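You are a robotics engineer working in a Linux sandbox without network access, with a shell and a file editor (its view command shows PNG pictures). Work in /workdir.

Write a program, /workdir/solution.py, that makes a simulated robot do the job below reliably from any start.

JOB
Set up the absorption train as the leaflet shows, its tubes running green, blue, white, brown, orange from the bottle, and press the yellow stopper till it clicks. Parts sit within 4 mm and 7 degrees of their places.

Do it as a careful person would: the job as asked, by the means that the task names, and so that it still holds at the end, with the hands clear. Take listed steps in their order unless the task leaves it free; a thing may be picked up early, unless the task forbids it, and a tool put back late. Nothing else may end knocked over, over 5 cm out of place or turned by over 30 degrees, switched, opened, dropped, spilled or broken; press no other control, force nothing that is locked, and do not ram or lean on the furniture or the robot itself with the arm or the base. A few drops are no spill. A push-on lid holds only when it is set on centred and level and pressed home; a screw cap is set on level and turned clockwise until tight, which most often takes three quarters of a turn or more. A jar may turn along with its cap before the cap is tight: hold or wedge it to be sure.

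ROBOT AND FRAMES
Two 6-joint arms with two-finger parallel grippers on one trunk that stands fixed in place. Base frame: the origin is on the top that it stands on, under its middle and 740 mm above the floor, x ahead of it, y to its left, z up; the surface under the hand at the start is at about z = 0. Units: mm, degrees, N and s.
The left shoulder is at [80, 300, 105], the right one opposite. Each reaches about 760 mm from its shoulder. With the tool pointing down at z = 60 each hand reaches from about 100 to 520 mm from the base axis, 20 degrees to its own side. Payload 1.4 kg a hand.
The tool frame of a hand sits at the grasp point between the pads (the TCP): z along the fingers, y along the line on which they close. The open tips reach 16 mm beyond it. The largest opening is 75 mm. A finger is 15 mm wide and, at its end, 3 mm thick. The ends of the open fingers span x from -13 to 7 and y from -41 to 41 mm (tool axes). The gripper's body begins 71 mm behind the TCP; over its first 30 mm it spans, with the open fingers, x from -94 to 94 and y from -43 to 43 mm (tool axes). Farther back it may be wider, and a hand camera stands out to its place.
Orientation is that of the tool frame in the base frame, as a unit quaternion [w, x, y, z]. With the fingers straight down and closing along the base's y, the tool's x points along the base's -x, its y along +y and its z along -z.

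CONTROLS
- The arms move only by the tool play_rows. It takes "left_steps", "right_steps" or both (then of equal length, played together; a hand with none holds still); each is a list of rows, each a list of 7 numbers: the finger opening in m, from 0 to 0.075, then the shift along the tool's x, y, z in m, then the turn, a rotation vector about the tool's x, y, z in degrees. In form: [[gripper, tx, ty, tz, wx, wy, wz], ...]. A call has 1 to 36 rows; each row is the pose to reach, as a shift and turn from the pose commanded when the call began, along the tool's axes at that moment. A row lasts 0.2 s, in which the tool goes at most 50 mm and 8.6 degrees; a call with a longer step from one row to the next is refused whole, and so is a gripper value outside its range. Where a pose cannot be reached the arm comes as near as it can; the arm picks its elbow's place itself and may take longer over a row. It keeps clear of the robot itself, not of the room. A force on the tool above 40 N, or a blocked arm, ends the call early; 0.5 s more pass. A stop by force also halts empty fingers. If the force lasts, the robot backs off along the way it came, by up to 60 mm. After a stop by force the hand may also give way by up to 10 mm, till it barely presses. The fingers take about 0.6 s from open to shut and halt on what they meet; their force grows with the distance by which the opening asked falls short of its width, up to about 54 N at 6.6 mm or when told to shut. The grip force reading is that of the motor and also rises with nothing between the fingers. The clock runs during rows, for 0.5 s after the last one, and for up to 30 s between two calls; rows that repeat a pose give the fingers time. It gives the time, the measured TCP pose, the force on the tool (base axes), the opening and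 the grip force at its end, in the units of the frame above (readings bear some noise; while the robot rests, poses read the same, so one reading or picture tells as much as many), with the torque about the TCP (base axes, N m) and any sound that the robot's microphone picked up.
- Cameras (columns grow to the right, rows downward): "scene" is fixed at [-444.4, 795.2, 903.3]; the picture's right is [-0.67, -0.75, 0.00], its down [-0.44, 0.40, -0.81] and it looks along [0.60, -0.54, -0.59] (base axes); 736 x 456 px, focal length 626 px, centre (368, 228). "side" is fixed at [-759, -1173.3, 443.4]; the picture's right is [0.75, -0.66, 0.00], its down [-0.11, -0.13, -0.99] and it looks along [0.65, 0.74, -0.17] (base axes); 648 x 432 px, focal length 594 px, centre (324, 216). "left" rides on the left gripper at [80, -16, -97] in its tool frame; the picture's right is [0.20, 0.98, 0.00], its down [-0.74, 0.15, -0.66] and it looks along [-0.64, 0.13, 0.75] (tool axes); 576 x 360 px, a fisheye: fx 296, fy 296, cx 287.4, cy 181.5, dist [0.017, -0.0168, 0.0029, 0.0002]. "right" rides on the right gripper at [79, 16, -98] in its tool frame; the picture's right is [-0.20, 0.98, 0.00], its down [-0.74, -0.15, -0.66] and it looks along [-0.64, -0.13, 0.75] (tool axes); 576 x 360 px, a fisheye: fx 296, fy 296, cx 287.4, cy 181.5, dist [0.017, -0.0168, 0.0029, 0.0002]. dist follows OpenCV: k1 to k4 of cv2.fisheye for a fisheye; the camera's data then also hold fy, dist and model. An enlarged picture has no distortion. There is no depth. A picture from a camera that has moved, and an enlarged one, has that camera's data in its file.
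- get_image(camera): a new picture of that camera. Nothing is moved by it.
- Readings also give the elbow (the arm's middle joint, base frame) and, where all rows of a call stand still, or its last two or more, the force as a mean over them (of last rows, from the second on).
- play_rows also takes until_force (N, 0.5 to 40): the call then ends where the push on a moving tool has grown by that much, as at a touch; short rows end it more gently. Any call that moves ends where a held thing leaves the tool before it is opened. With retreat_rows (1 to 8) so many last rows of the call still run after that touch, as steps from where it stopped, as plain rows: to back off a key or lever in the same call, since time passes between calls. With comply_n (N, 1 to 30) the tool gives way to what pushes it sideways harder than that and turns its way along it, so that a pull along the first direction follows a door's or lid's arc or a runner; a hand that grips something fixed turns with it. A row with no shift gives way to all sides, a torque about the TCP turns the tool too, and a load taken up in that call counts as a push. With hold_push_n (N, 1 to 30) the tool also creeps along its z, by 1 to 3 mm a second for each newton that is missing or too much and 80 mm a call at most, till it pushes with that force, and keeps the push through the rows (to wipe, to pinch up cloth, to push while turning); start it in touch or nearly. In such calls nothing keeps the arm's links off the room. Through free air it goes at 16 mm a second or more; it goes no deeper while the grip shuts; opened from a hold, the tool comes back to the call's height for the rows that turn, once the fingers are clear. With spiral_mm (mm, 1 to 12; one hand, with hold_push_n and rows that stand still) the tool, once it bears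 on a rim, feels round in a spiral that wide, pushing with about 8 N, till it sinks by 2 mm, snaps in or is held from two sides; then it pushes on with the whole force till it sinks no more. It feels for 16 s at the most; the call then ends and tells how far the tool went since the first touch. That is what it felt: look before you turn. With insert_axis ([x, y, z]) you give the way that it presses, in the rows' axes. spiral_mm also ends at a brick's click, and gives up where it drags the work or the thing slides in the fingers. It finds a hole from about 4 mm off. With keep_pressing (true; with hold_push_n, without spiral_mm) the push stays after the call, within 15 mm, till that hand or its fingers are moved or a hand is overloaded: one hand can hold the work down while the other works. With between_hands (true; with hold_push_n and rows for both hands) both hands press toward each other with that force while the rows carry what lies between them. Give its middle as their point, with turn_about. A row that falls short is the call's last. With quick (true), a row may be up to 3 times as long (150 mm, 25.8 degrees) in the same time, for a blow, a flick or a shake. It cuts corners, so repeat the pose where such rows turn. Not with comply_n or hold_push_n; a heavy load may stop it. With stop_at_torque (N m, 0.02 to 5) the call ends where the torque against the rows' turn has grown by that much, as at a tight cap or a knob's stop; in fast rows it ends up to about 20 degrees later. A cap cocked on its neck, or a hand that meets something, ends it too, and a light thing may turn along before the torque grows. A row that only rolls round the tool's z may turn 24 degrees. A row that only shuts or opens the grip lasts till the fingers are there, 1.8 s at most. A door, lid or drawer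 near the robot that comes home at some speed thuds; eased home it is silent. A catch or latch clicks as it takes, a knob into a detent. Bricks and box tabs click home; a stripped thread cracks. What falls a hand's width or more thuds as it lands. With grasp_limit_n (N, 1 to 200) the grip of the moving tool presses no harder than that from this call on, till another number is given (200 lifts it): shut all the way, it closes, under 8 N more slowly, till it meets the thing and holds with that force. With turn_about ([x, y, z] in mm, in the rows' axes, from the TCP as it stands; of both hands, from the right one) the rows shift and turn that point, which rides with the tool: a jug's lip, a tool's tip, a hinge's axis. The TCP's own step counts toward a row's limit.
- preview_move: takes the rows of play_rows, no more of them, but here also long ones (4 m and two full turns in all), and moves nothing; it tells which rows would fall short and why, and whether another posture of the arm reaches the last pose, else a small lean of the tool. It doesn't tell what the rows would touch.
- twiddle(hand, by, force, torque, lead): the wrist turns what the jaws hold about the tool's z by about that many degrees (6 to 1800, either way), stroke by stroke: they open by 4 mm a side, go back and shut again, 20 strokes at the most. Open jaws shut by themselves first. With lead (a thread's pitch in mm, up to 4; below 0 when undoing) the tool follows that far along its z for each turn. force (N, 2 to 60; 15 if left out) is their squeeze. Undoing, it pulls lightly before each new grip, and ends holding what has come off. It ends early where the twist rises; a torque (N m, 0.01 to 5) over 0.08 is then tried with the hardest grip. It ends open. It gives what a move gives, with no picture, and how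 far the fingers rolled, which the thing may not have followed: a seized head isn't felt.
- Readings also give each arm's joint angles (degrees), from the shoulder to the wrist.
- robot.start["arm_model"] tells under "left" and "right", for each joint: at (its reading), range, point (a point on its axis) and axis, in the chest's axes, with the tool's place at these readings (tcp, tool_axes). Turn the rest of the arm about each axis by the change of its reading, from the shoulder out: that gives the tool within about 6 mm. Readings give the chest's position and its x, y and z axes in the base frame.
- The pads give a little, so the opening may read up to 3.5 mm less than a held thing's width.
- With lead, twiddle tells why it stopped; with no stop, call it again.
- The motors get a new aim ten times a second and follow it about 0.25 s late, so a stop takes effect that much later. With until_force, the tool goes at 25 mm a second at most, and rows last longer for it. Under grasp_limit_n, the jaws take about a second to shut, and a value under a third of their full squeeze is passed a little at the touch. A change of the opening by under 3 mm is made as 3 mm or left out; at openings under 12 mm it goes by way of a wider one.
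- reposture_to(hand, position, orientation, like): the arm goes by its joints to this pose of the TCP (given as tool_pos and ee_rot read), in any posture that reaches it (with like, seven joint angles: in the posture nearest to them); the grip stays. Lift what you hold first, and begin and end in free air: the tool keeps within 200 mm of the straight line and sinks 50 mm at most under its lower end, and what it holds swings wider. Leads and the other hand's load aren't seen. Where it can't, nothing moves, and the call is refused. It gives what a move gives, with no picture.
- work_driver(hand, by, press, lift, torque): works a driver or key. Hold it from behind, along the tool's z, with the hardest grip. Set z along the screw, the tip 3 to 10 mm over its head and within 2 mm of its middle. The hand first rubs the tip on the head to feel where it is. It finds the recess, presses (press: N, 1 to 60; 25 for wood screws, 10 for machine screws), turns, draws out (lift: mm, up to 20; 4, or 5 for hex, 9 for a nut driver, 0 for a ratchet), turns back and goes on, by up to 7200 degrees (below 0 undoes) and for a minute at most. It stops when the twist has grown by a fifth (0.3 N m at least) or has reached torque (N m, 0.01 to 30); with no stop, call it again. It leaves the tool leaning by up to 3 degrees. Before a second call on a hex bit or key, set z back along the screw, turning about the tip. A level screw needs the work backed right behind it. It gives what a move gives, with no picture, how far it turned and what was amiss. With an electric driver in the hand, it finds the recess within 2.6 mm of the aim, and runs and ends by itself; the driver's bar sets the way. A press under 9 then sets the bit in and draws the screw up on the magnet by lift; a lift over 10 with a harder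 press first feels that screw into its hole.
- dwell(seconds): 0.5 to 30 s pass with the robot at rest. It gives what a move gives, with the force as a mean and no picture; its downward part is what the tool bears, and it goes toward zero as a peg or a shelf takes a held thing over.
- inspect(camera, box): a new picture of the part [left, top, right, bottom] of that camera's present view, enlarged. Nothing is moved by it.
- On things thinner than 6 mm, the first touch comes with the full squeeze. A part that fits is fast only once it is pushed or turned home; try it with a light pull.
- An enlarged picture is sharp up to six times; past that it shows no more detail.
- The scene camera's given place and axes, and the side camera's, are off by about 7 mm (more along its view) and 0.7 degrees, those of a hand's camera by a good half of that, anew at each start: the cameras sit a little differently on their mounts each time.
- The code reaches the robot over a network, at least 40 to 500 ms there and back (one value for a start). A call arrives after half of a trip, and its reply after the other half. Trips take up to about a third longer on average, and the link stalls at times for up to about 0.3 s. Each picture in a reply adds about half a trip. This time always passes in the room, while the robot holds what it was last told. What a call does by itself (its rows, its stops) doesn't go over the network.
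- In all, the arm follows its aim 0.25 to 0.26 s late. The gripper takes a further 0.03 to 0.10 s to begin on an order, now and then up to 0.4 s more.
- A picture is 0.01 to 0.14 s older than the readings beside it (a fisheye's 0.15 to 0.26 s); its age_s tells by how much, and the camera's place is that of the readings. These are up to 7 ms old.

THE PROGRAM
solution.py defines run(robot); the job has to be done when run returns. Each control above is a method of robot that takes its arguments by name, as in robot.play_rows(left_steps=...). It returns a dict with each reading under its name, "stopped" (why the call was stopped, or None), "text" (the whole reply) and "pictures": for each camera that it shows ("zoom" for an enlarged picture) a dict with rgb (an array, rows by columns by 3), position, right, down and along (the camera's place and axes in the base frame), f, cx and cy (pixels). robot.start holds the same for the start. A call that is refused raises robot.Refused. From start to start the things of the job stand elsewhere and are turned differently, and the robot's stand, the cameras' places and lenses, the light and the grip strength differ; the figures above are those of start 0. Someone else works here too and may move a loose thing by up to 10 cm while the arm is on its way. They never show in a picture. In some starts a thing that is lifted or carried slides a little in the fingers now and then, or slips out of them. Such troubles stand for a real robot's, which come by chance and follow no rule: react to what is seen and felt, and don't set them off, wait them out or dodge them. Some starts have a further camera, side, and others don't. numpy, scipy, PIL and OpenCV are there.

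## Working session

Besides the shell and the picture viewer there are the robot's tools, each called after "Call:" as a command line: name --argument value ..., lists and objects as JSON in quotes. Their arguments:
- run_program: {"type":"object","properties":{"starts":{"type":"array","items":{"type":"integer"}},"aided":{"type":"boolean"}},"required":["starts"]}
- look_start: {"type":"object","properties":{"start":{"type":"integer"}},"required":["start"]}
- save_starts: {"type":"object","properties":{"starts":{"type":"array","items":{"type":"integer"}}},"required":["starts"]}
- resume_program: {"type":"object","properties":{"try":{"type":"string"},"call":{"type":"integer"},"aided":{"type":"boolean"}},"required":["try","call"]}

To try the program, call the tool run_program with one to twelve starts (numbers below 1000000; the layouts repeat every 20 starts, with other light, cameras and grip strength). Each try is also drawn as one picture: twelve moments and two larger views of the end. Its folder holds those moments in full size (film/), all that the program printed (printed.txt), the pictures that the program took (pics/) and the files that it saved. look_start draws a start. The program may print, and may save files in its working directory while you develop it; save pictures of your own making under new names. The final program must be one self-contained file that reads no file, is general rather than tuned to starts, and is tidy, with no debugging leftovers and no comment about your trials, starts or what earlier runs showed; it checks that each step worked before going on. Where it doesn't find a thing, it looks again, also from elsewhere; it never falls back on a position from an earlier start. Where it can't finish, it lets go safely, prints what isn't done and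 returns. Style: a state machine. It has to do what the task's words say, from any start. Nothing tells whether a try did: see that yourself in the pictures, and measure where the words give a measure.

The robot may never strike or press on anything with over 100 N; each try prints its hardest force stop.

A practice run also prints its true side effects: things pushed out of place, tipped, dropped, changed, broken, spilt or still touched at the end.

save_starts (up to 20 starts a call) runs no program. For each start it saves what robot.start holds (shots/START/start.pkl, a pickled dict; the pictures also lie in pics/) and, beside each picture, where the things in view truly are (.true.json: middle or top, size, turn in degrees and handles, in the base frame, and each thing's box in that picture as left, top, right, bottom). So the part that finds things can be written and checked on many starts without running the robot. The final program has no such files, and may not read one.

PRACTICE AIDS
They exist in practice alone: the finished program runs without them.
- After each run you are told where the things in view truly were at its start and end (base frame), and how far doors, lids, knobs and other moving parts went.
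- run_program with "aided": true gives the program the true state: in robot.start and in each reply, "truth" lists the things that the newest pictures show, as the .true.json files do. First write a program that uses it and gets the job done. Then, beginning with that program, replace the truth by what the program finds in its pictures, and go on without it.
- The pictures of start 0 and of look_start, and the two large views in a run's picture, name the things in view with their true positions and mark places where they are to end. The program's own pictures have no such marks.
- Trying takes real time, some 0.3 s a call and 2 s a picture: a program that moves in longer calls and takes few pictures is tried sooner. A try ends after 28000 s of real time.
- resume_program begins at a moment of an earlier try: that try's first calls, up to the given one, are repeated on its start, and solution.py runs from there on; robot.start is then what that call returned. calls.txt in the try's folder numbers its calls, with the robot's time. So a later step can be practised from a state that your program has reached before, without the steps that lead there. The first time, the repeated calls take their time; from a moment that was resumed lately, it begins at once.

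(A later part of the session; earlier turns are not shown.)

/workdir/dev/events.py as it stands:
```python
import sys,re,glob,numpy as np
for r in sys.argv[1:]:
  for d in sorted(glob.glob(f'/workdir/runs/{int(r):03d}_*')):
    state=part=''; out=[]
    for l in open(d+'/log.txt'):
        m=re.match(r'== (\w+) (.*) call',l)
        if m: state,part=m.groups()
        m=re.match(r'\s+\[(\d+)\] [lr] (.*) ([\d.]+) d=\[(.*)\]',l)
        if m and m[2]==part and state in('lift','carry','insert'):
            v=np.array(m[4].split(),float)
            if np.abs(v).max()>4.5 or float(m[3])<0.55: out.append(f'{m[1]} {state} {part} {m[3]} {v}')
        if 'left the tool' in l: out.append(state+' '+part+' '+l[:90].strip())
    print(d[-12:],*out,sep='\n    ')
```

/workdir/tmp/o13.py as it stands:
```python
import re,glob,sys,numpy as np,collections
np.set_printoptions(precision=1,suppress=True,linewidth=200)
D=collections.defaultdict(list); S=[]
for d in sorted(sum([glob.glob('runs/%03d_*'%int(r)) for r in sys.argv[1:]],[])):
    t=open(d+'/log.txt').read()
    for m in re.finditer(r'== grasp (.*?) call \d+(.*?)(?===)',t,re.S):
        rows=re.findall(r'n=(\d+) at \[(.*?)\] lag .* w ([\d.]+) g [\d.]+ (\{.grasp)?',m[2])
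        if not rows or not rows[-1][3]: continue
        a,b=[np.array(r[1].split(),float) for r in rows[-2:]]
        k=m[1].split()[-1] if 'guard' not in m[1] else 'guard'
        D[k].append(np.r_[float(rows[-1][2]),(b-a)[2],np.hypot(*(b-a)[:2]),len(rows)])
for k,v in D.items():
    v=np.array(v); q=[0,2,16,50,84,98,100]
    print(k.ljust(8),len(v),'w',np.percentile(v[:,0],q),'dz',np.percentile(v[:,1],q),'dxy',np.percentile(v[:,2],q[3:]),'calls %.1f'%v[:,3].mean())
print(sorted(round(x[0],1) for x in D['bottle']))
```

Call:
run_program --starts '[159,131,149,145,110,141]'

```text
start 159: the program ran to its end; ended at 982 s after 609 calls; force stops 0; side effects: none; picture: runs/059_start159/film.png
truly, at the start (base frame, mm): absorption rack middle [297.0, 73.0, 41.0], turned -89.0 degrees; two-necked bottle middle [270.0, 395.0, 64.0], turned -91.0 degrees; green absorption tube middle [391.0, 348.0, 63.0], turned -91.0 degrees; blue absorption tube middle [392.0, 486.0, 63.0], turned -91.0 degrees; white absorption tube middle [390.0, 302.0, 63.0], turned -91.0 degrees; brown absorption tube middle [392.0, 440.0, 63.0], turned -91.0 degrees; orange absorption tube middle [391.0, 394.0, 63.0], turned -91.0 degrees; glass bridge middle [265.0, -178.0, 30.0], turned -89.0 degrees; glass bridge middle [266.0, -294.0, 30.0], turned -89.0 degrees; glass bridge middle [325.0, -177.0, 30.0], turned -89.0 degrees; glass bridge middle [326.0, -293.0, 30.0], turned -89.0 degrees; glass bridge middle [385.0, -176.0, 30.0], turned -89.0 degrees; guard tube middle [446.0, -284.0, 49.0], turned -89.0 degrees; dropping funnel middle [445.0, -184.0, 57.0], turned -89.0 degrees; funnel stopper middle [386.0, -292.0, 21.0], turned 91.0 degrees; bridge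 tray middle [350.0, -235.0, 9.0], turned -89.0 degrees
truly, at the end (base frame, mm): absorption rack middle [297.0, 73.0, 41.0], turned -89.0 degrees; two-necked bottle middle [294.0, 198.0, 77.0], turned -89.0 degrees; green absorption tube middle [295.0, 148.0, 76.0], turned -89.0 degrees; blue absorption tube middle [296.0, 98.0, 76.0], turned -89.0 degrees; white absorption tube middle [297.0, 48.0, 76.0], turned -88.0 degrees; brown absorption tube middle [299.0, -1.0, 76.0], turned -89.0 degrees; orange absorption tube middle [300.0, -51.0, 76.0], turned -89.0 degrees; glass bridge middle [276.0, 173.0, 150.0], turned -89.0 degrees; glass bridge middle [315.0, 123.0, 150.0], turned -88.0 degrees; glass bridge middle [277.0, 72.0, 150.0], turned -89.0 degrees; glass bridge middle [317.0, 24.0, 150.0], turned -88.0 degrees; glass bridge middle [281.0, -26.0, 151.0], turned -88.0 degrees; guard tube middle [321.0, -49.0, 169.0], turned -88.0 degrees; dropping funnel middle [314.0, 198.0, 177.0], turned -91.0 degrees; funnel stopper middle [314.0, 198.0, 233.0], turned 86.0 degrees; absorption tube tray middle [340.0, 395.0, 27.0], turned -91.0 degrees
[601] PRESS {'heard': 'snap'}
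[609] real 110.508528141

start 131: the program ran to its end; ended at 838 s after 555 calls; force stops 0; side effects: none; picture: runs/059_start131/film.png
truly, at the start (base frame, mm): absorption rack middle [256.0, 162.0, 41.0], turned -86.0 degrees; two-necked bottle middle [235.0, 480.0, 64.0], turned -90.0 degrees; green absorption tube middle [356.0, 434.0, 63.0], turned -90.0 degrees; blue absorption tube middle [356.0, 572.0, 63.0], turned -90.0 degrees; white absorption tube middle [356.0, 388.0, 63.0], turned -90.0 degrees; brown absorption tube middle [356.0, 526.0, 63.0], turned -90.0 degrees; orange absorption tube middle [356.0, 480.0, 63.0], turned -90.0 degrees; glass bridge middle [220.0, -102.0, 30.0], turned -90.0 degrees; glass bridge middle [220.0, -218.0, 30.0], turned -90.0 degrees; glass bridge middle [280.0, -102.0, 30.0], turned -90.0 degrees; glass bridge middle [280.0, -218.0, 30.0], turned -90.0 degrees; glass bridge middle [340.0, -102.0, 30.0], turned -90.0 degrees; guard tube middle [400.0, -210.0, 49.0], turned -90.0 degrees; dropping funnel middle [400.0, -110.0, 57.0], turned -90.0 degrees; funnel stopper middle [340.0, -218.0, 21.0], turned 90.0 degrees; absorption tube tray middle [305.0, 480.0, 27.0], turned -90.0 degrees
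truly, at the end (base frame, mm): absorption rack middle [256.0, 162.0, 41.0], turned -86.0 degrees; two-necked bottle middle [247.0, 286.0, 77.0], turned -86.0 degrees; green absorption tube middle [251.0, 237.0, 76.0], turned -86.0 degrees; blue absorption tube middle [254.0, 187.0, 76.0], turned -86.0 degrees; white absorption tube middle [258.0, 137.0, 76.0], turned -86.0 degrees; brown absorption tube middle [262.0, 87.0, 76.0], turned -86.0 degrees; orange absorption tube middle [266.0, 38.0, 76.0], turned -86.0 degrees; glass bridge middle [230.0, 260.0, 150.0], turned -86.0 degrees; glass bridge middle [272.0, 213.0, 150.0], turned -86.0 degrees; glass bridge middle [238.0, 161.0, 150.0], turned -86.0 degrees; glass bridge middle [280.0, 114.0, 150.0], turned -86.0 degrees; glass bridge middle [246.0, 62.0, 151.0], turned -86.0 degrees; guard tube middle [287.0, 41.0, 169.0], turned -89.0 degrees; dropping funnel middle [267.0, 287.0, 177.0], turned -90.0 degrees; funnel stopper middle [267.0, 287.0, 233.0], turned 97.0 degrees; absorption tube tray middle [305.0, 480.0, 27.0], turned -90.0 degrees
[547] PRESS {'heard': 'snap'}
[555] real 101.968147207

start 149: the program ran to its end; ended at 1015 s after 627 calls; force stops 0; side effects: none; picture: runs/059_start149/film.png
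truly, at the start (base frame, mm): absorption rack middle [314.0, 145.0, 41.0], turned -91.0 degrees; two-necked bottle middle [261.0, 494.0, 64.0], turned -90.0 degrees; green absorption tube middle [382.0, 448.0, 63.0], turned -90.0 degrees; blue absorption tube middle [382.0, 586.0, 63.0], turned -90.0 degrees; white absorption tube middle [381.0, 402.0, 63.0], turned -90.0 degrees; brown absorption tube middle [382.0, 540.0, 63.0], turned -90.0 degrees; orange absorption tube middle [382.0, 494.0, 63.0], turned -90.0 degrees; glass bridge middle [269.0, -106.0, 30.0], turned -92.0 degrees; glass bridge middle [265.0, -222.0, 30.0], turned -92.0 degrees; glass bridge middle [329.0, -109.0, 30.0], turned -92.0 degrees; glass bridge middle [325.0, -225.0, 30.0], turned -92.0 degrees; glass bridge middle [389.0, -111.0, 30.0], turned -92.0 degrees; guard tube middle [445.0, -221.0, 49.0], turned -92.0 degrees; dropping funnel middle [449.0, -121.0, 57.0], turned -92.0 degrees; funnel stopper middle [385.0, -227.0, 21.0], turned 88.0 degrees; bridge tray middle [352.0, -167.0, 9.0], turned -92.0 degrees
truly, at the end (base frame, mm): absorption rack middle [314.0, 145.0, 41.0], turned -91.0 degrees; two-necked bottle middle [316.0, 270.0, 77.0], turned -91.0 degrees; green absorption tube middle [315.0, 221.0, 76.0], turned -90.0 degrees; blue absorption tube middle [314.0, 170.0, 76.0], turned -91.0 degrees; white absorption tube middle [314.0, 121.0, 76.0], turned -90.0 degrees; brown absorption tube middle [313.0, 70.0, 76.0], turned -90.0 degrees; orange absorption tube middle [313.0, 21.0, 76.0], turned -90.0 degrees; glass bridge middle [296.0, 246.0, 150.0], turned -90.0 degrees; glass bridge middle [335.0, 195.0, 150.0], turned -90.0 degrees; glass bridge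 middle [295.0, 145.0, 151.0], turned -91.0 degrees; glass bridge middle [333.0, 96.0, 150.0], turned -91.0 degrees; glass bridge middle [293.0, 46.0, 150.0], turned -92.0 degrees; guard tube middle [331.0, 21.0, 169.0], turned -88.0 degrees; dropping funnel middle [335.0, 270.0, 177.0], turned -86.0 degrees; funnel stopper middle [335.0, 270.0, 233.0], turned 93.0 degrees; absorption tube tray middle [331.0, 494.0, 27.0], turned -90.0 degrees
[619] PRESS {'heard': 'snap'}
[627] real 116.342095981

start 145: the program ran to its end; ended at 777 s after 559 calls; force stops 0; side effects: none; picture: runs/059_start145/film.png
truly, at the start (base frame, mm): absorption rack middle [252.0, 16.0, 41.0], turned -92.0 degrees; two-necked bottle middle [231.0, 332.0, 64.0], turned -90.0 degrees; green absorption tube middle [352.0, 286.0, 63.0], turned -90.0 degrees; blue absorption tube middle [353.0, 424.0, 63.0], turned -90.0 degrees; white absorption tube middle [352.0, 240.0, 63.0], turned -90.0 degrees; brown absorption tube middle [353.0, 377.0, 63.0], turned -90.0 degrees; orange absorption tube middle [352.0, 332.0, 63.0], turned -90.0 degrees; glass bridge middle [220.0, -252.0, 30.0], turned -90.0 degrees; glass bridge middle [220.0, -368.0, 30.0], turned -90.0 degrees; glass bridge middle [280.0, -252.0, 30.0], turned -90.0 degrees; glass bridge middle [280.0, -368.0, 30.0], turned -90.0 degrees; glass bridge middle [340.0, -252.0, 30.0], turned -90.0 degrees; guard tube middle [400.0, -360.0, 49.0], turned -90.0 degrees; dropping funnel middle [400.0, -260.0, 57.0], turned -90.0 degrees; funnel stopper middle [340.0, -368.0, 21.0], turned 90.0 degrees; absorption tube tray middle [301.0, 332.0, 27.0], turned -90.0 degrees
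truly, at the end (base frame, mm): absorption rack middle [252.0, 16.0, 41.0], turned -92.0 degrees; two-necked bottle middle [257.0, 140.0, 77.0], turned -92.0 degrees; green absorption tube middle [255.0, 90.0, 76.0], turned -92.0 degrees; blue absorption tube middle [253.0, 40.0, 76.0], turned -93.0 degrees; white absorption tube middle [251.0, -9.0, 76.0], turned -92.0 degrees; brown absorption tube middle [249.0, -59.0, 76.0], turned -92.0 degrees; orange absorption tube middle [247.0, -109.0, 76.0], turned -92.0 degrees; glass bridge middle [237.0, 117.0, 150.0], turned -92.0 degrees; glass bridge middle [274.0, 65.0, 150.0], turned 88.0 degrees; glass bridge middle [233.0, 17.0, 150.0], turned -92.0 degrees; glass bridge middle [269.0, -35.0, 150.0], turned 88.0 degrees; glass bridge middle [230.0, -82.0, 151.0], turned -91.0 degrees; guard tube middle [268.0, -107.0, 169.0], turned -95.0 degrees; dropping funnel middle [276.0, 140.0, 177.0], turned -92.0 degrees; funnel stopper middle [276.0, 140.0, 233.0], turned 88.0 degrees; absorption tube tray middle [301.0, 332.0, 27.0], turned -90.0 degrees
[551] PRESS {'heard': 'snap'}
[559] real 94.699026072

start 110: the program ran to its end; ended at 790 s after 592 calls; force stops 0; side effects: none; picture: runs/059_start110/film.png
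truly, at the start (base frame, mm): absorption rack middle [313.0, 59.0, 41.0], turned -86.0 degrees; two-necked bottle middle [284.0, 371.0, 64.0], turned -87.0 degrees; green absorption tube middle [408.0, 331.0, 63.0], turned -87.0 degrees; blue absorption tube middle [401.0, 468.0, 63.0], turned -87.0 degrees; white absorption tube middle [410.0, 285.0, 63.0], turned -87.0 degrees; brown absorption tube middle [403.0, 422.0, 63.0], turned -87.0 degrees; orange absorption tube middle [406.0, 376.0, 63.0], turned -87.0 degrees; glass bridge middle [270.0, -202.0, 30.0], turned -90.0 degrees; glass bridge middle [270.0, -318.0, 30.0], turned -90.0 degrees; glass bridge middle [330.0, -202.0, 30.0], turned -90.0 degrees; glass bridge middle [330.0, -318.0, 30.0], turned -90.0 degrees; glass bridge middle [390.0, -202.0, 30.0], turned -90.0 degrees; guard tube middle [450.0, -310.0, 49.0], turned -90.0 degrees; dropping funnel middle [450.0, -210.0, 57.0], turned -90.0 degrees; funnel stopper middle [390.0, -318.0, 21.0], turned 90.0 degrees; bridge tray middle [355.0, -260.0, 9.0], turned -90.0 degrees
truly, at the end (base frame, mm): absorption rack middle [313.0, 59.0, 41.0], turned -86.0 degrees; two-necked bottle middle [303.0, 183.0, 77.0], turned -86.0 degrees; green absorption tube middle [308.0, 134.0, 76.0], turned -85.0 degrees; blue absorption tube middle [311.0, 84.0, 76.0], turned -86.0 degrees; white absorption tube middle [315.0, 34.0, 76.0], turned -86.0 degrees; brown absorption tube middle [319.0, -16.0, 76.0], turned -85.0 degrees; orange absorption tube middle [323.0, -66.0, 76.0], turned -85.0 degrees; glass bridge middle [286.0, 157.0, 150.0], turned -85.0 degrees; glass bridge middle [329.0, 110.0, 150.0], turned 95.0 degrees; glass bridge middle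 [294.0, 58.0, 150.0], turned -85.0 degrees; glass bridge middle [337.0, 10.0, 150.0], turned -86.0 degrees; glass bridge middle [303.0, -42.0, 151.0], turned -85.0 degrees; guard tube middle [344.0, -63.0, 169.0], turned -85.0 degrees; dropping funnel middle [323.0, 184.0, 177.0], turned -84.0 degrees; funnel stopper middle [323.0, 184.0, 233.0], turned 94.0 degrees; absorption tube tray middle [354.0, 374.0, 27.0], turned -87.0 degrees
[584] PRESS {'heard': 'snap'}
[592] real 106.1927671

start 141: the program ran to its end; ended at 816 s after 579 calls; force stops 0; side effects: none; picture: runs/059_start141/film.png
truly, at the start (base frame, mm): absorption rack middle [318.0, 67.0, 41.0], turned -94.0 degrees; two-necked bottle middle [283.0, 376.0, 64.0], turned -89.0 degrees; green absorption tube middle [404.0, 332.0, 63.0], turned -89.0 degrees; blue absorption tube middle [403.0, 470.0, 63.0], turned -89.0 degrees; white absorption tube middle [405.0, 286.0, 63.0], turned -89.0 degrees; brown absorption tube middle [403.0, 423.0, 63.0], turned -89.0 degrees; orange absorption tube middle [404.0, 378.0, 63.0], turned -89.0 degrees; glass bridge middle [264.0, -199.0, 30.0], turned -88.0 degrees; glass bridge middle [268.0, -315.0, 30.0], turned -88.0 degrees; glass bridge middle [324.0, -198.0, 30.0], turned -88.0 degrees; glass bridge middle [328.0, -313.0, 30.0], turned -88.0 degrees; glass bridge middle [384.0, -196.0, 30.0], turned -88.0 degrees; guard tube middle [447.0, -302.0, 49.0], turned -88.0 degrees; dropping funnel middle [444.0, -202.0, 57.0], turned -88.0 degrees; funnel stopper middle [388.0, -312.0, 21.0], turned 92.0 degrees; bridge tray middle [351.0, -255.0, 9.0], turned -88.0 degrees
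truly, at the end (base frame, mm): absorption rack middle [318.0, 67.0, 41.0], turned -94.0 degrees; two-necked bottle middle [327.0, 191.0, 77.0], turned -94.0 degrees; green absorption tube middle [323.0, 141.0, 76.0], turned -94.0 degrees; blue absorption tube middle [319.0, 92.0, 76.0], turned -94.0 degrees; white absorption tube middle [316.0, 42.0, 76.0], turned -94.0 degrees; brown absorption tube middle [313.0, -8.0, 76.0], turned -94.0 degrees; orange absorption tube middle [310.0, -58.0, 76.0], turned -94.0 degrees; glass bridge middle [305.0, 167.0, 150.0], turned -96.0 degrees; glass bridge middle [338.0, 116.0, 151.0], turned 86.0 degrees; glass bridge middle [297.0, 68.0, 150.0], turned -93.0 degrees; glass bridge middle [333.0, 16.0, 150.0], turned -93.0 degrees; glass bridge middle [293.0, -31.0, 151.0], turned -92.0 degrees; guard tube middle [331.0, -59.0, 169.0], turned -92.0 degrees; dropping funnel middle [346.0, 190.0, 177.0], turned -96.0 degrees; funnel stopper middle [346.0, 190.0, 233.0], turned 89.0 degrees; absorption tube tray middle [353.0, 377.0, 27.0], turned -89.0 degrees
[571] PRESS {'heard': 'snap'}
[579] real 114.450968393
```

```bash
cd /workdir && cp -r src tmp/src_v11 && ls src && wc -l src/*.py && awk 'length>120' src/*.py | head; python3 tmp/o13.py 59 | tail -30; python3 dev/events.py 59 | tail -30
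```

```text
a_geometry.py
b_shapes.py
c_vision.py
d_arm.py
e_world.py
f_planning.py
g_motion.py
h_task.py
  101 src/a_geometry.py
  225 src/b_shapes.py
  146 src/c_vision.py
  138 src/d_arm.py
  169 src/e_world.py
  210 src/f_planning.py
  140 src/g_motion.py
  473 src/h_task.py
 1602 total
bottle   6 w [39.4 39.4 39.5 39.6 39.6 39.7 39.7] dz [-0.9 -0.9 -0.7 -0.4 -0.   0.2  0.2] dxy [0.4 0.9 0.9 0.9] calls 6.5
tube     30 w [19.2 19.2 19.3 19.6 19.8 20.1 20.1] dz [-0.8 -0.7 -0.3 -0.1  0.2  0.8  1.5] dxy [0.7 1.  1.3 1.5] calls 4.0
bridge   30 w [11.1 11.1 11.1 11.2 11.2 11.3 11.3] dz [-1.7 -1.6 -0.6 -0.1  0.1  1.7  3.3] dxy [0.5 0.8 1.1 1.2] calls 6.0
guard    6 w [16.5 16.5 16.6 16.7 16.7 16.8 16.8] dz [-1.4 -1.3 -0.8 -0.2  0.   0.2  0.2] dxy [0.6 0.6 0.6 0.6] calls 7.3
funnel   6 w [32.3 32.3 32.4 32.5 32.6 32.8 32.8] dz [-0.7 -0.6 -0.2  0.3  0.8  1.5  1.6] dxy [0.5 1.1 1.1 1.1] calls 7.8
stopper  12 w [17.3 17.3 17.4 17.4 17.5 17.6 17.6] dz [-1.6 -1.5 -0.9 -0.3  0.1  1.   1.2] dxy [0.5 1.  1.1 1.2] calls 5.8
[np.float64(39.4), np.float64(39.5), np.float64(39.6), np.float64(39.6), np.float64(39.6), np.float64(39.7)]
059_start110
059_start131
059_start141
059_start145
    203 carry brown tube 0.83 [-0.9  0.5  0.1  0.3 -0.5  5.4]
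    273 carry green-blue bridge 0.74 [-0.9  4.9  0.2  6.5  1.2  0.1]
059_start149
    252 carry orange tube 0.75 [ -4.4 -11.8  -4.3  -5.7   2.    1.8]
059_start159
```

```bash
cd /workdir && cat dev/build.py && cat src/h_task.py
```

```text
import sys,glob
def source(): return ''.join(open(f).read() for f in sorted(glob.glob('/workdir/src/*.py')))
if __name__=='__main__':
    s=source()
    for extra in sys.argv[1:]: s+='\n\n'+(open(f'/workdir/dev/{extra}.py').read() if extra.isidentifier() else extra+'\n')
    open('/workdir/solution.py','w').write(s)
# ----------------------------------------------------------------- the task

ORDER = ["green", "blue", "white", "brown", "orange"]
COLOURS = np.array([(68, 102, 76), (62, 72, 108), (165, 165, 155), (82, 67, 56), (138, 88, 54)])    # in that order
FILLING = np.vstack([circle(7, z, y=y) for y in (-NECK, NECK) for z in range(58, 88, 4)])           # points on it
FILLING_AXES = FILLING * (0, 0, 1) + np.sign(FILLING) * (0, NECK, 0)
IN_SLOT, IN_CUP = [0.5, 0.5, 0.7, 1, 1, 1], [0.4, 0.4, 0.3, 1.2, 1.2, 0.6]      # the play of a part in its holder
ASKEW = [0.5, 0.5, 1, 6, 6, 0]                                                  # and of one that has been knocked
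SQUEEZE = 50
MOST_TRIES = 8


def sunflower(index):
    """A point of an even pattern that widens round (0, 0)."""
    return np.sqrt(index) * np.array([np.cos(2.4 * index), np.sin(2.4 * index)])


def hues(colours):
    """The colours free of the camera's cast, with little weight on their brightness."""
    logs = np.log(np.array(colours) + 5)
    logs -= logs.mean(0)
    return logs - 0.7 * logs.mean(1, keepdims=True)


class Seat:
    """Where a part goes: a place in a holder, or one or two sockets given as (vessel, point)."""

    def __init__(self, holder, local, depth, sockets=()):
        self.holder, self.local, self.depth, self.sockets = holder, local, depth, sockets

    def place(self):
        place = self.holder.place() @ self.local
        if len(self.sockets) == 2:
            first, second = [apply(vessel.place(), np.array([point]))[0] for vessel, point in self.sockets]
            along = unit(second - first)
            across = unit(np.cross(place[:3, 2], along))
            return pose(np.c_[along, across, np.cross(along, across)], (first + second) / 2)
        return place

    def rims(self):
        """Points just over the mouth or mouths."""
        spots = [vessel.place() @ shift(*point) for vessel, point in self.sockets] or [self.place()]
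        return np.vstack([apply(spot, circle(9, self.depth + 1)) for spot in spots])

    def marks(self):
        """The things to look at in order to know the place, the largest first."""
        return list(dict.fromkeys(self.holder.lineage()[::-1] + [vessel for vessel, _ in self.sockets]))


class Step:
    """One part to put on its seat (or to press home there), with the grasp chosen for it.

    If the seat is on a part that may be knocked askew, base is the step that placed that part.
    """

    def __init__(self, part, seat, lift, base=None, pressing=False):
        self.part, self.seat, self.lift, self.pressing = part, seat, lift, pressing
        self.base = base
        self.hover = BOTTLE_HOVER if part.shape is BOTTLE else HOVER
        self.grip = self.grasp = self.flip = self.source = None
        self.name, self.tries = ("pressing" if pressing else "placing") + " the " + part.name, 0

    def target(self):
        return self.seat.place() @ self.flip

    def sits_right(self):
        """Whether the part is within 4 mm and 7 degrees of its place."""
        middle = shift(*self.part.shape.skin.mean(0))
        offset = difference(self.target() @ middle, self.part.place() @ middle)
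        return norm(offset[:3]) <= 4 and norm(offset[3:]) <= 7


class State(enum.Enum):
    SURVEY, APPROACH, GRASP, LIFT, CARRY, INSERT, PRESS, RELEASE, CHECK, NEXT = range(10)
    RETRY, PUT_BACK, SEARCH, GIVE_UP, DONE = range(10, 15)


class Assembly:
    """The state machine.  Each state is the method of that name, which gives the next state."""

    def __init__(self, robot):
        self.hands = Hands(robot)
        self.world, self.left, self.right = self.hands.world, self.hands.left, self.hands.right
        self.steps, self.state, self.arm = [], State.SURVEY, self.left
        self.surveys, self.clicked = 0, False

    def run(self):
        while self.state is not State.DONE:
            try:
                self.state = getattr(self, self.state.name.lower())()
            except (Trouble, self.hands.robot.Refused, np.linalg.LinAlgError) as trouble:
                print(f"{self.state.name.lower()}: {trouble}")
                self.state = State.DONE if self.state is State.GIVE_UP else State.RETRY

    @property
    def step(self):
        return self.steps[0]

    # Finding things

    def add(self, name, shape, parent, local, sigmas, pivot=0.0):
        return self.world.put(Thing(name, shape, parent, local), parent, local, sigmas, pivot)

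    def view_of(self, arm, points, eyes):
        """A picture of the points, from another side than the eyes so far."""
        points = points[RANDOM.integers(len(points), size=60)]
        for tool in viewpoints(arm, points, Space(self.world), eyes)[:3]:
            with contextlib.suppress(Trouble):
                self.hands.travel(arm, tool)
                break
        eyes.append((arm.place() @ arm.eye())[:3, 3])
        shot = self.hands.picture(arm)
        self.hands.sight_fingers(arm, shot)
        return shot

    def seek(self, arm, thing, reach, turned):
        """Search for a thing round the place where it is thought to be, till a second view bears it out."""
        world, eyes, local = self.world, [], thing.local
        centre = local
        for attempt in range(7):
            sigmas = np.array([reach, reach, 0, 0, 0, turned]) * (1 + 0.08 * attempt)
            world.put(thing, thing.parent, centre, sigmas)
            around = thing.skin() + RANDOM.uniform(-1, 1, thing.shape.skin.shape) * sigmas[:3]
            found = world.locate(arm, self.view_of(arm, around, eyes), thing, anywhere=True)
            centre = thing.local if found else local
            if found and world.locate(arm, self.view_of(arm, thing.skin(), eyes), thing, least=0.64 - 0.025 * attempt):
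                return
        world.put(thing, thing.parent, local, sigmas)
        raise Trouble(f"the {thing.name} wasn't found")

    def filling_colours(self, arm, shot, tube):
        """The colours at those points of a tube's filling that face the camera and aren't hidden."""
        view = self.world.view(arm, tube)
        points, outward = apply(view, FILLING), rotate(view, unit(FILLING - FILLING_AXES))
        points = points[(unit(points) * outward).sum(1) < -0.6]
        return shot.colours(points[self.world.unhidden(points, self.world.screens(arm, tube))])

    def name_tubes(self, tubes):
        """Tell the tubes by the colours of their fillings."""
        arm, samples, eyes = self.left, {tube: [] for tube in tubes}, []
        for _ in range(8):
            wanted = [tube for tube in tubes if len(samples[tube]) < 40] or tubes
            shot = self.view_of(arm, np.vstack([apply(tube.place(), FILLING) for tube in wanted]), eyes)
            self.world.locate(arm, shot, self.stand)
            for tube in tubes:
                if self.world.locate(arm, shot, tube):
                    samples[tube] += list(self.filling_colours(arm, shot, tube))
            if min(map(len, samples.values())) >= 40:
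                found = hues([np.median(samples[tube], axis=0) for tube in tubes])
                (miss, order), (next_miss, _) = sorted((norm(found[list(order)] - hues(COLOURS)), order)
                                                       for order in itertools.permutations(range(5)))[:2]
                if miss < 0.6 * next_miss:
                    for colour, index in zip(ORDER, order):
                        tubes[index].name = colour + " tube"
                    return [tubes[index] for index in order]
        raise Trouble("the tubes' colours couldn't be told")

    def park(self, arm):
        side = np.sign(arm.chain.foot[1])
        self.hands.travel(arm, shift(*arm.chain.foot) @ turn(z=35 * side) @ shift(270, 0, 250) @ pointing(0, 40))

    def refind(self, arm, thing):
        """Make sure of a thing's place, and search for it if it has been moved."""
        if not self.world.locate(arm, self.view_of(arm, thing.skin(), []), thing, least=0.55):
            self.seek(arm, thing, 55, 30 if thing.shape is BOTTLE else 12)

    # Handling the part

    def holding(self):
        return self.step.part.parent is self.arm and self.arm.width > self.step.grip.width - 6

    def over_seat(self, height):
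        """The tool's pose that holds the part this high over its seat."""
        return shift(z=height) @ self.step.target() @ inv(self.step.part.local)

    def height(self):
        """How high the held part is over its seat."""
        return (inv(self.step.target()) @ self.step.part.place())[2, 3]

    def let_go(self, holder, local):
        """Open the fingers and withdraw; the part is taken to stay at that place in the holder."""
        step, arm = self.step, self.arm
        self.hands.set_opening(arm, step.grip.opening)
        arm.lead = np.zeros(6)
        self.world.put(step.part, holder, local, [1, 1, 1.5, 1.5, 1.5, 1.5], step.seat.depth)
        self.hands.glide(arm, shift(z=1.2 * step.hover) @ arm.place())

    def set_down(self):
        """Lower the held part till it rests on something."""
        for _ in range(25):
            goal = shift(z=-12) @ self.arm.place()
            if not self.hands.guide(self.arm, [goal], 4) or difference(goal, self.arm.place())[2] > 8:
                return

    def look_at_seat(self):
        """Find the held part and its seat in one picture.  Gives whether the seat showed."""
        step, part = self.step, self.step.part
        if not self.holding():
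            raise Trouble(f"the {part.name} has slipped out")
        mouth = apply(step.target(), part.shape.skin[part.shape.skin[:, 2] < step.seat.depth]) + (0, 0, -10)
        focus = None if step.seat.depth > PLUG else np.vstack([mouth, part.skin()])
        self.world.loosen(part, [0.3, 0.3, 0.3, 0.5, 0.5, 0.5], step.grip.point[2])
        seen = self.hands.look(self.arm, step.seat.marks() + [part], focus)[1]
        if part not in seen:
            raise Trouble(f"the {part.name} isn't seen in the hand")
        return len(seen) > 1

    def lower_in(self):
        """Lower the part through its seat's mouth, a little aside on later tries.  Gives whether it went in."""
        step, top = self.step, self.step.seat.depth
        aside = shift(*0.9 * sunflower(step.tries))
        self.hands.settle(self.arm, aside @ self.over_seat(top + 3), step.part.local)
        self.hands.guide(self.arm, [aside @ self.over_seat(max(top - 22, -3))], 4)
        return self.height() < top - 7

    def tipped(self, pivot, height, inset, leans):
        """The tool's pose that holds the part turned about its point pivot, which is set in toward the axis."""
        tipped = shift(*pivot - inset * np.sign(pivot) * (1, 1, 0)) @ turn(*leans) @ shift(*-pivot)
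        return shift(z=height) @ self.step.target() @ tipped @ inv(self.step.part.local)

    def tip_in(self):
        """The bottle's pocket is tight: put a corner in, slide it to the walls, and right the bottle along them."""
        arm, tip, top = self.arm, self.step.part.local, self.step.seat.depth
        side, twist = (-1, 1)[self.step.tries % 2], (0, 0, -1.2, 1.2, 1.2, -1.2)[self.step.tries % 6]

        def cornered(depth, inset, lean):
            return self.tipped(np.array([20 * side, -31, 0]), top - depth, inset, (0.7 * lean, side * lean, twist))

        self.hands.settle(arm, cornered(-4, 4, 8), tip)
        self.look_at_seat()
        self.hands.settle(arm, cornered(-4, 4, 8), tip)
        self.hands.settle(arm, cornered(3, 4, 8), tip, rounds=2)
        self.hands.guide(arm, [cornered(3.5, -5, 8), cornered(16, -4, 5.5)], 2)
        if self.height() < top - 2:
            self.hands.guide(arm, [cornered(22, -2, 1.5)], 2)
        return self.height() < top - 7

    def peck_in(self):
        """Feel for the hole in the lower plate, with the bottle leaning a little differently each time."""
        mouth = UP * (self.step.seat.depth - RACK_LEDGE)
        for peck in range(24):
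            leans = 0.42 * sunflower(peck)
            self.hands.guide(self.arm, [self.tipped(mouth, RACK_LEDGE + rise, 0, leans) for rise in (5, -9)], 4)
            if self.height() < RACK_LEDGE - 3:
                return True
        return False

    # States

    def survey(self):
        """Find the holders and the parts, and list the steps in the leaflet's order.

        The search for the tube stand begins before the left arm, and each further one beside what was found last.
        """
        left, right = self.left, self.right
        self.world.things.clear()
        self.surveys += 1
        for arm in (left, right):
            if self.surveys > 1:
                self.park(arm)
            else:
                outward = heading(arm.read[:3, 3] - arm.chain.foot)
                self.hands.play(arm, between(arm.command, shift(*arm.read[:2, 3], 205) @ pointing(outward, 28), 25, 7))
        across = turn(z=-90)
        self.stand = self.add("tube stand", STAND, None, shift(350, 390) @ across, np.zeros(6))
        tubes = [self.add("tube", TUBE, self.stand, slot, IN_SLOT, 40) for slot in STAND_SLOTS]
        self.seek(left, self.stand, 65, 6)
        bottle = self.add("bottle", BOTTLE, self.stand, shift(0, -115, TRAY_FLOOR), np.zeros(6))
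        self.seek(left, bottle, 30, 10)
        tubes = self.name_tubes(tubes)
        self.rack = self.add("rack", RACK, None, shift(270, self.stand.place()[1, 3] - 330) @ across, np.zeros(6))
        self.seek(left, self.rack, 55, 6)
        self.park(left)
        self.tray = self.add("tray", TRAY, None, self.rack.place() @ shift(325, 35), np.zeros(6))
        bridges = [self.add("bridge", BRIDGE, self.tray, shift(*cup, 5), IN_CUP, PLUG) for cup in BRIDGE_CUPS]
        guard, funnel, stopper = [
            self.add(name, shape, self.tray, shift(*cup, 5), IN_CUP[:5] + [0], PLUG) for name, shape, cup in
            (("guard tube", GUARD, GUARD_CUP), ("funnel", FUNNEL, FUNNEL_CUP), ("stopper", STOPPER, STOPPER_CUP))]
        self.seek(right, self.tray, 45, 8)
        eyes = []
        shares = [self.world.locate(right, self.view_of(right, self.rack.skin(), eyes), self.rack) for _ in range(2)]
        if not any(shares):
            self.seek(right, self.rack, 45, 8)
        self.world.unknown_below = 0.0
        self.park(right)

        vessels, neck = [bottle] + tubes, HEIGHT - PLUG
        for index, vessel in enumerate(vessels):
            seat = Seat(self.rack, shift((index - 2.5) * PITCH, 0, RACK_FLOOR), RACK_TOP - RACK_FLOOR)
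            self.steps.append(Step(vessel, seat, BOTTLE_HOVER if vessel is bottle else STAND_TOP + 10))
        for bridge, index in zip(bridges, (1, 3, 0, 2, 4)):
            y = NECK if index % 2 else -NECK
            sockets = [(vessel, (0, y, neck)) for vessel in vessels[index:index + 2]]
            seat = Seat(self.rack, shift((index - 2) * PITCH, y, RACK_FLOOR + neck), PLUG, sockets)
            bridge.name = "-".join(vessel.name.split()[0] for vessel, _ in sockets) + " bridge"
            self.steps.append(Step(bridge, seat, HOVER))
        for part, vessel in ((guard, tubes[-1]), (funnel, bottle)):
            self.steps.append(Step(part, Seat(vessel, shift(0, NECK, neck), PLUG), HOVER))
        seat, base = Seat(funnel, shift(z=104 - PLUG), PLUG), self.steps[-1]
        self.steps += [Step(stopper, seat, HOVER, base), Step(stopper, seat, 0, base, pressing=True)]
        return State.APPROACH

    def approach(self):
        """Choose a grasp, go over it and find the part anew."""
        step, part = self.step, self.step.part
        choice = choose_grasp(self.world, part, step.lift, step.seat, self.arm, step.pressing, 2 * step.tries)
        if choice is None:
            raise Trouble(f"no grasp found for the {part.name}")
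        step.grip, step.grasp, step.flip = choice.grip, choice.tool, choice.flip
        if choice.arm is not self.arm:
            self.park(self.arm)
        self.arm = arm = choice.arm
        arm.opening = step.grip.opening
        self.hands.travel(arm, shift(z=step.hover) @ part.place() @ step.grasp)
        self.world.loosen(part, IN_SLOT if part.shape is TUBE else IN_CUP, PLUG)
        if part not in self.hands.look(arm, part.lineage()[::-1], part.skin())[1]:
            raise Trouble(f"the {part.name} isn't where it was")
        return State.GRASP

    def grasp(self):
        """Come down round the part, look once more, and shut the fingers on it."""
        step, arm, part = self.step, self.arm, self.step.part
        self.hands.settle(arm, shift(z=HOVER) @ part.place() @ step.grasp, within=3)
        self.hands.glide(arm, part.place() @ step.grasp)
        shot, seen = self.hands.look(arm, [part], part.skin())
        if not seen:
            raise Trouble(f"the {part.name} isn't between the fingers")
        self.hands.sight_fingers(arm, shot)
        self.hands.settle(arm, part.place() @ step.grasp, within=1.6)
        step.source, held = Seat(part.parent, part.local, step.lift), inv(arm.place()) @ part.place()
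        self.hands.set_opening(arm, 0, grasp_limit_n=SQUEEZE)
        if not -4.5 < arm.width - step.grip.width < 1:
            raise Trouble(f"the fingers didn't close on the {part.name}")
        self.world.put(part, arm, held, [1.2, 1.2, 1.2, 2, 2, 2], step.grip.point[2])
        part.slides = step.grip.slides(held)
        return State.PRESS if step.pressing else State.LIFT

    def lift(self):
        """Draw the part straight up out of its holder, and see how it sits in the hand."""
        step, arm, part = self.step, self.arm, self.step.part
        try:
            self.hands.glide(arm, shift(z=step.lift) @ arm.place())
        except Trouble:
            self.set_down()
            self.let_go(step.source.holder, step.source.local)
            raise
        if not (self.holding() and self.hands.look(arm, [part], part.skin())[1]):
            raise Trouble(f"the {part.name} isn't in the hand")
        self.hands.get_clear(arm)
        return State.CARRY

    def carry(self):
        """Bring the part to where the camera sees it together with its seat."""
        step, arm = self.step, self.arm
        goal = self.over_seat(step.seat.depth + ENTRY + 5 * (step.tries % 3))
        if step.seat.depth > PLUG:
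            goals = np.array([shift(*-back * unit(goal[:2, 2])) @ goal for back in (45, 30, 15, 0)])
            goal = goals[self.hands.first_clear(arm, goals)]
        self.hands.travel(arm, goal)
        if not self.look_at_seat():
            raise Trouble(f"the place for the {step.part.name} isn't seen")
        return State.INSERT

    def insert(self):
        """Line the part up, put it in, see that it is home, and centre it there."""
        step, arm, part = self.step, self.arm, self.step.part
        self.hands.glide(arm, self.over_seat(step.seat.depth + 12))
        self.look_at_seat()
        if not (self.tip_in() and self.peck_in() if part.shape is BOTTLE else self.lower_in()):
            raise Trouble(f"the {part.name} doesn't go in")
        self.hands.guide(arm, [self.over_seat(height) for height in (15, -8) if height < self.height() or height < 0])
        self.look_at_seat()
        if self.height() > 3.5:
            raise Trouble(f"the {part.name} doesn't go home")
        miss = difference(arm.place(), self.over_seat(0)).clip(-1.5, 1.5)
        self.hands.guide(arm, [displaced(self.over_seat(-2), miss)] * 2)    # beyond it, for the joints' friction
        return State.RELEASE

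    def press(self):
        """Bear down on the held stopper till it clicks."""
        self.clicked = self.clicked or self.hands.press(self.arm)
        if not self.clicked:
            raise Trouble("the stopper didn't click")
        return State.RELEASE

    def release(self):
        """Leave the part on its seat."""
        step = self.step
        self.hands.guide(self.arm, [shift(z=-2) @ self.arm.place()])
        self.let_go(step.seat.holder, inv(step.seat.holder.place()) @ step.target())
        step.lift = step.seat.depth + ENTRY
        return State.CHECK

    def check(self):
        """See that the part sits right, and that its base still does."""
        step = self.step
        seen = self.hands.look(self.arm, step.seat.marks() + [step.part], step.part.skin())[1]
        for each in filter(None, (step.base, step)):
            if each.part not in seen or not each.sits_right():
                raise Trouble(f"the {each.part.name} doesn't sit right")
        return State.NEXT

    def next(self):
        """Go on to the next step; after the last, take the hand clear."""
        self.steps.pop(0)
        if not self.steps:
            self.park(self.arm)
        return State.APPROACH if self.steps else State.DONE

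    def retry(self):
        """Get clear after trouble, and take the step up again."""
        if not self.steps:
            return State.SURVEY if self.surveys < 2 else State.GIVE_UP
        step, part = self.step, self.step.part
        step.tries += 1
        if step.tries > MOST_TRIES + 2:
            return State.GIVE_UP
        if self.holding() and not step.pressing:
            self.world.loosen(part, [1.5, 1.5, 1.5, 2, 2, 2], step.grip.point[2])
            for vessel in step.seat.marks()[1:]:
                self.world.loosen(vessel, IN_SLOT, 40)
            self.hands.look(self.arm, [part], part.skin())
            self.hands.get_clear(self.arm)
            return State.CARRY if step.tries % 4 and step.tries < MOST_TRIES else State.PUT_BACK
        if part.parent is self.arm:
            self.let_go(step.source.holder, step.source.local)
        elif step.grip and norm(difference(self.arm.place(), part.place() @ step.grasp)[:3]) < 22:
            self.let_go(part.parent, part.local)
        self.hands.get_clear(self.arm)
        return State.SEARCH

    def put_back(self):
        """Return the part to where it was taken from, which frees the hand for a search and a new grasp."""
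        step, arm, part = self.step, self.arm, self.step.part
        self.hands.travel(arm, shift(z=step.lift) @ step.source.place() @ inv(part.local))
        self.hands.look(arm, step.source.marks() + [part])
        aside = shift(*1.3 * sunflower(step.tries % 4), step.lift - 10)
        self.hands.settle(arm, aside @ step.source.place() @ inv(part.local), part.local)
        self.set_down()
        if difference(step.source.place(), part.place())[2] > 6:
            raise Trouble(f"the {part.name} doesn't go back")
        self.let_go(step.source.holder, step.source.local)
        return State.SEARCH

    def search(self):
        """Find the part again: it or its holder or the rack may have been moved, and it or its base may lean."""
        step, part = self.step, self.step.part
        if step.tries >= MOST_TRIES:
            return State.GIVE_UP
        self.refind(self.arm, part.lineage()[-1])
        if part.shape is BOTTLE:
            self.refind(self.arm, part)
        if step.tries > 1:
            self.refind(self.arm, self.rack)
        for each in filter(None, (step.base, step)):
            self.world.loosen(each.part, ASKEW, PLUG)
            self.world.locate(self.arm, self.view_of(self.arm, each.part.skin(), []), each.part, least=0.55)
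        if step.base and not step.base.sits_right():
            self.steps.insert(0, step.base)
        return State.APPROACH

    def give_up(self):
        """Tell what is left, and leave the hands empty and clear."""
        print("Not done:", ", ".join(step.name for step in self.steps) or "all; the kit wasn't found")
        if self.arm.opening == 0:
            self.set_down()
            self.let_go(None, self.step.part.place())
        self.park(self.arm)
        return State.DONE


def run(robot):
    Assembly(robot).run()
```

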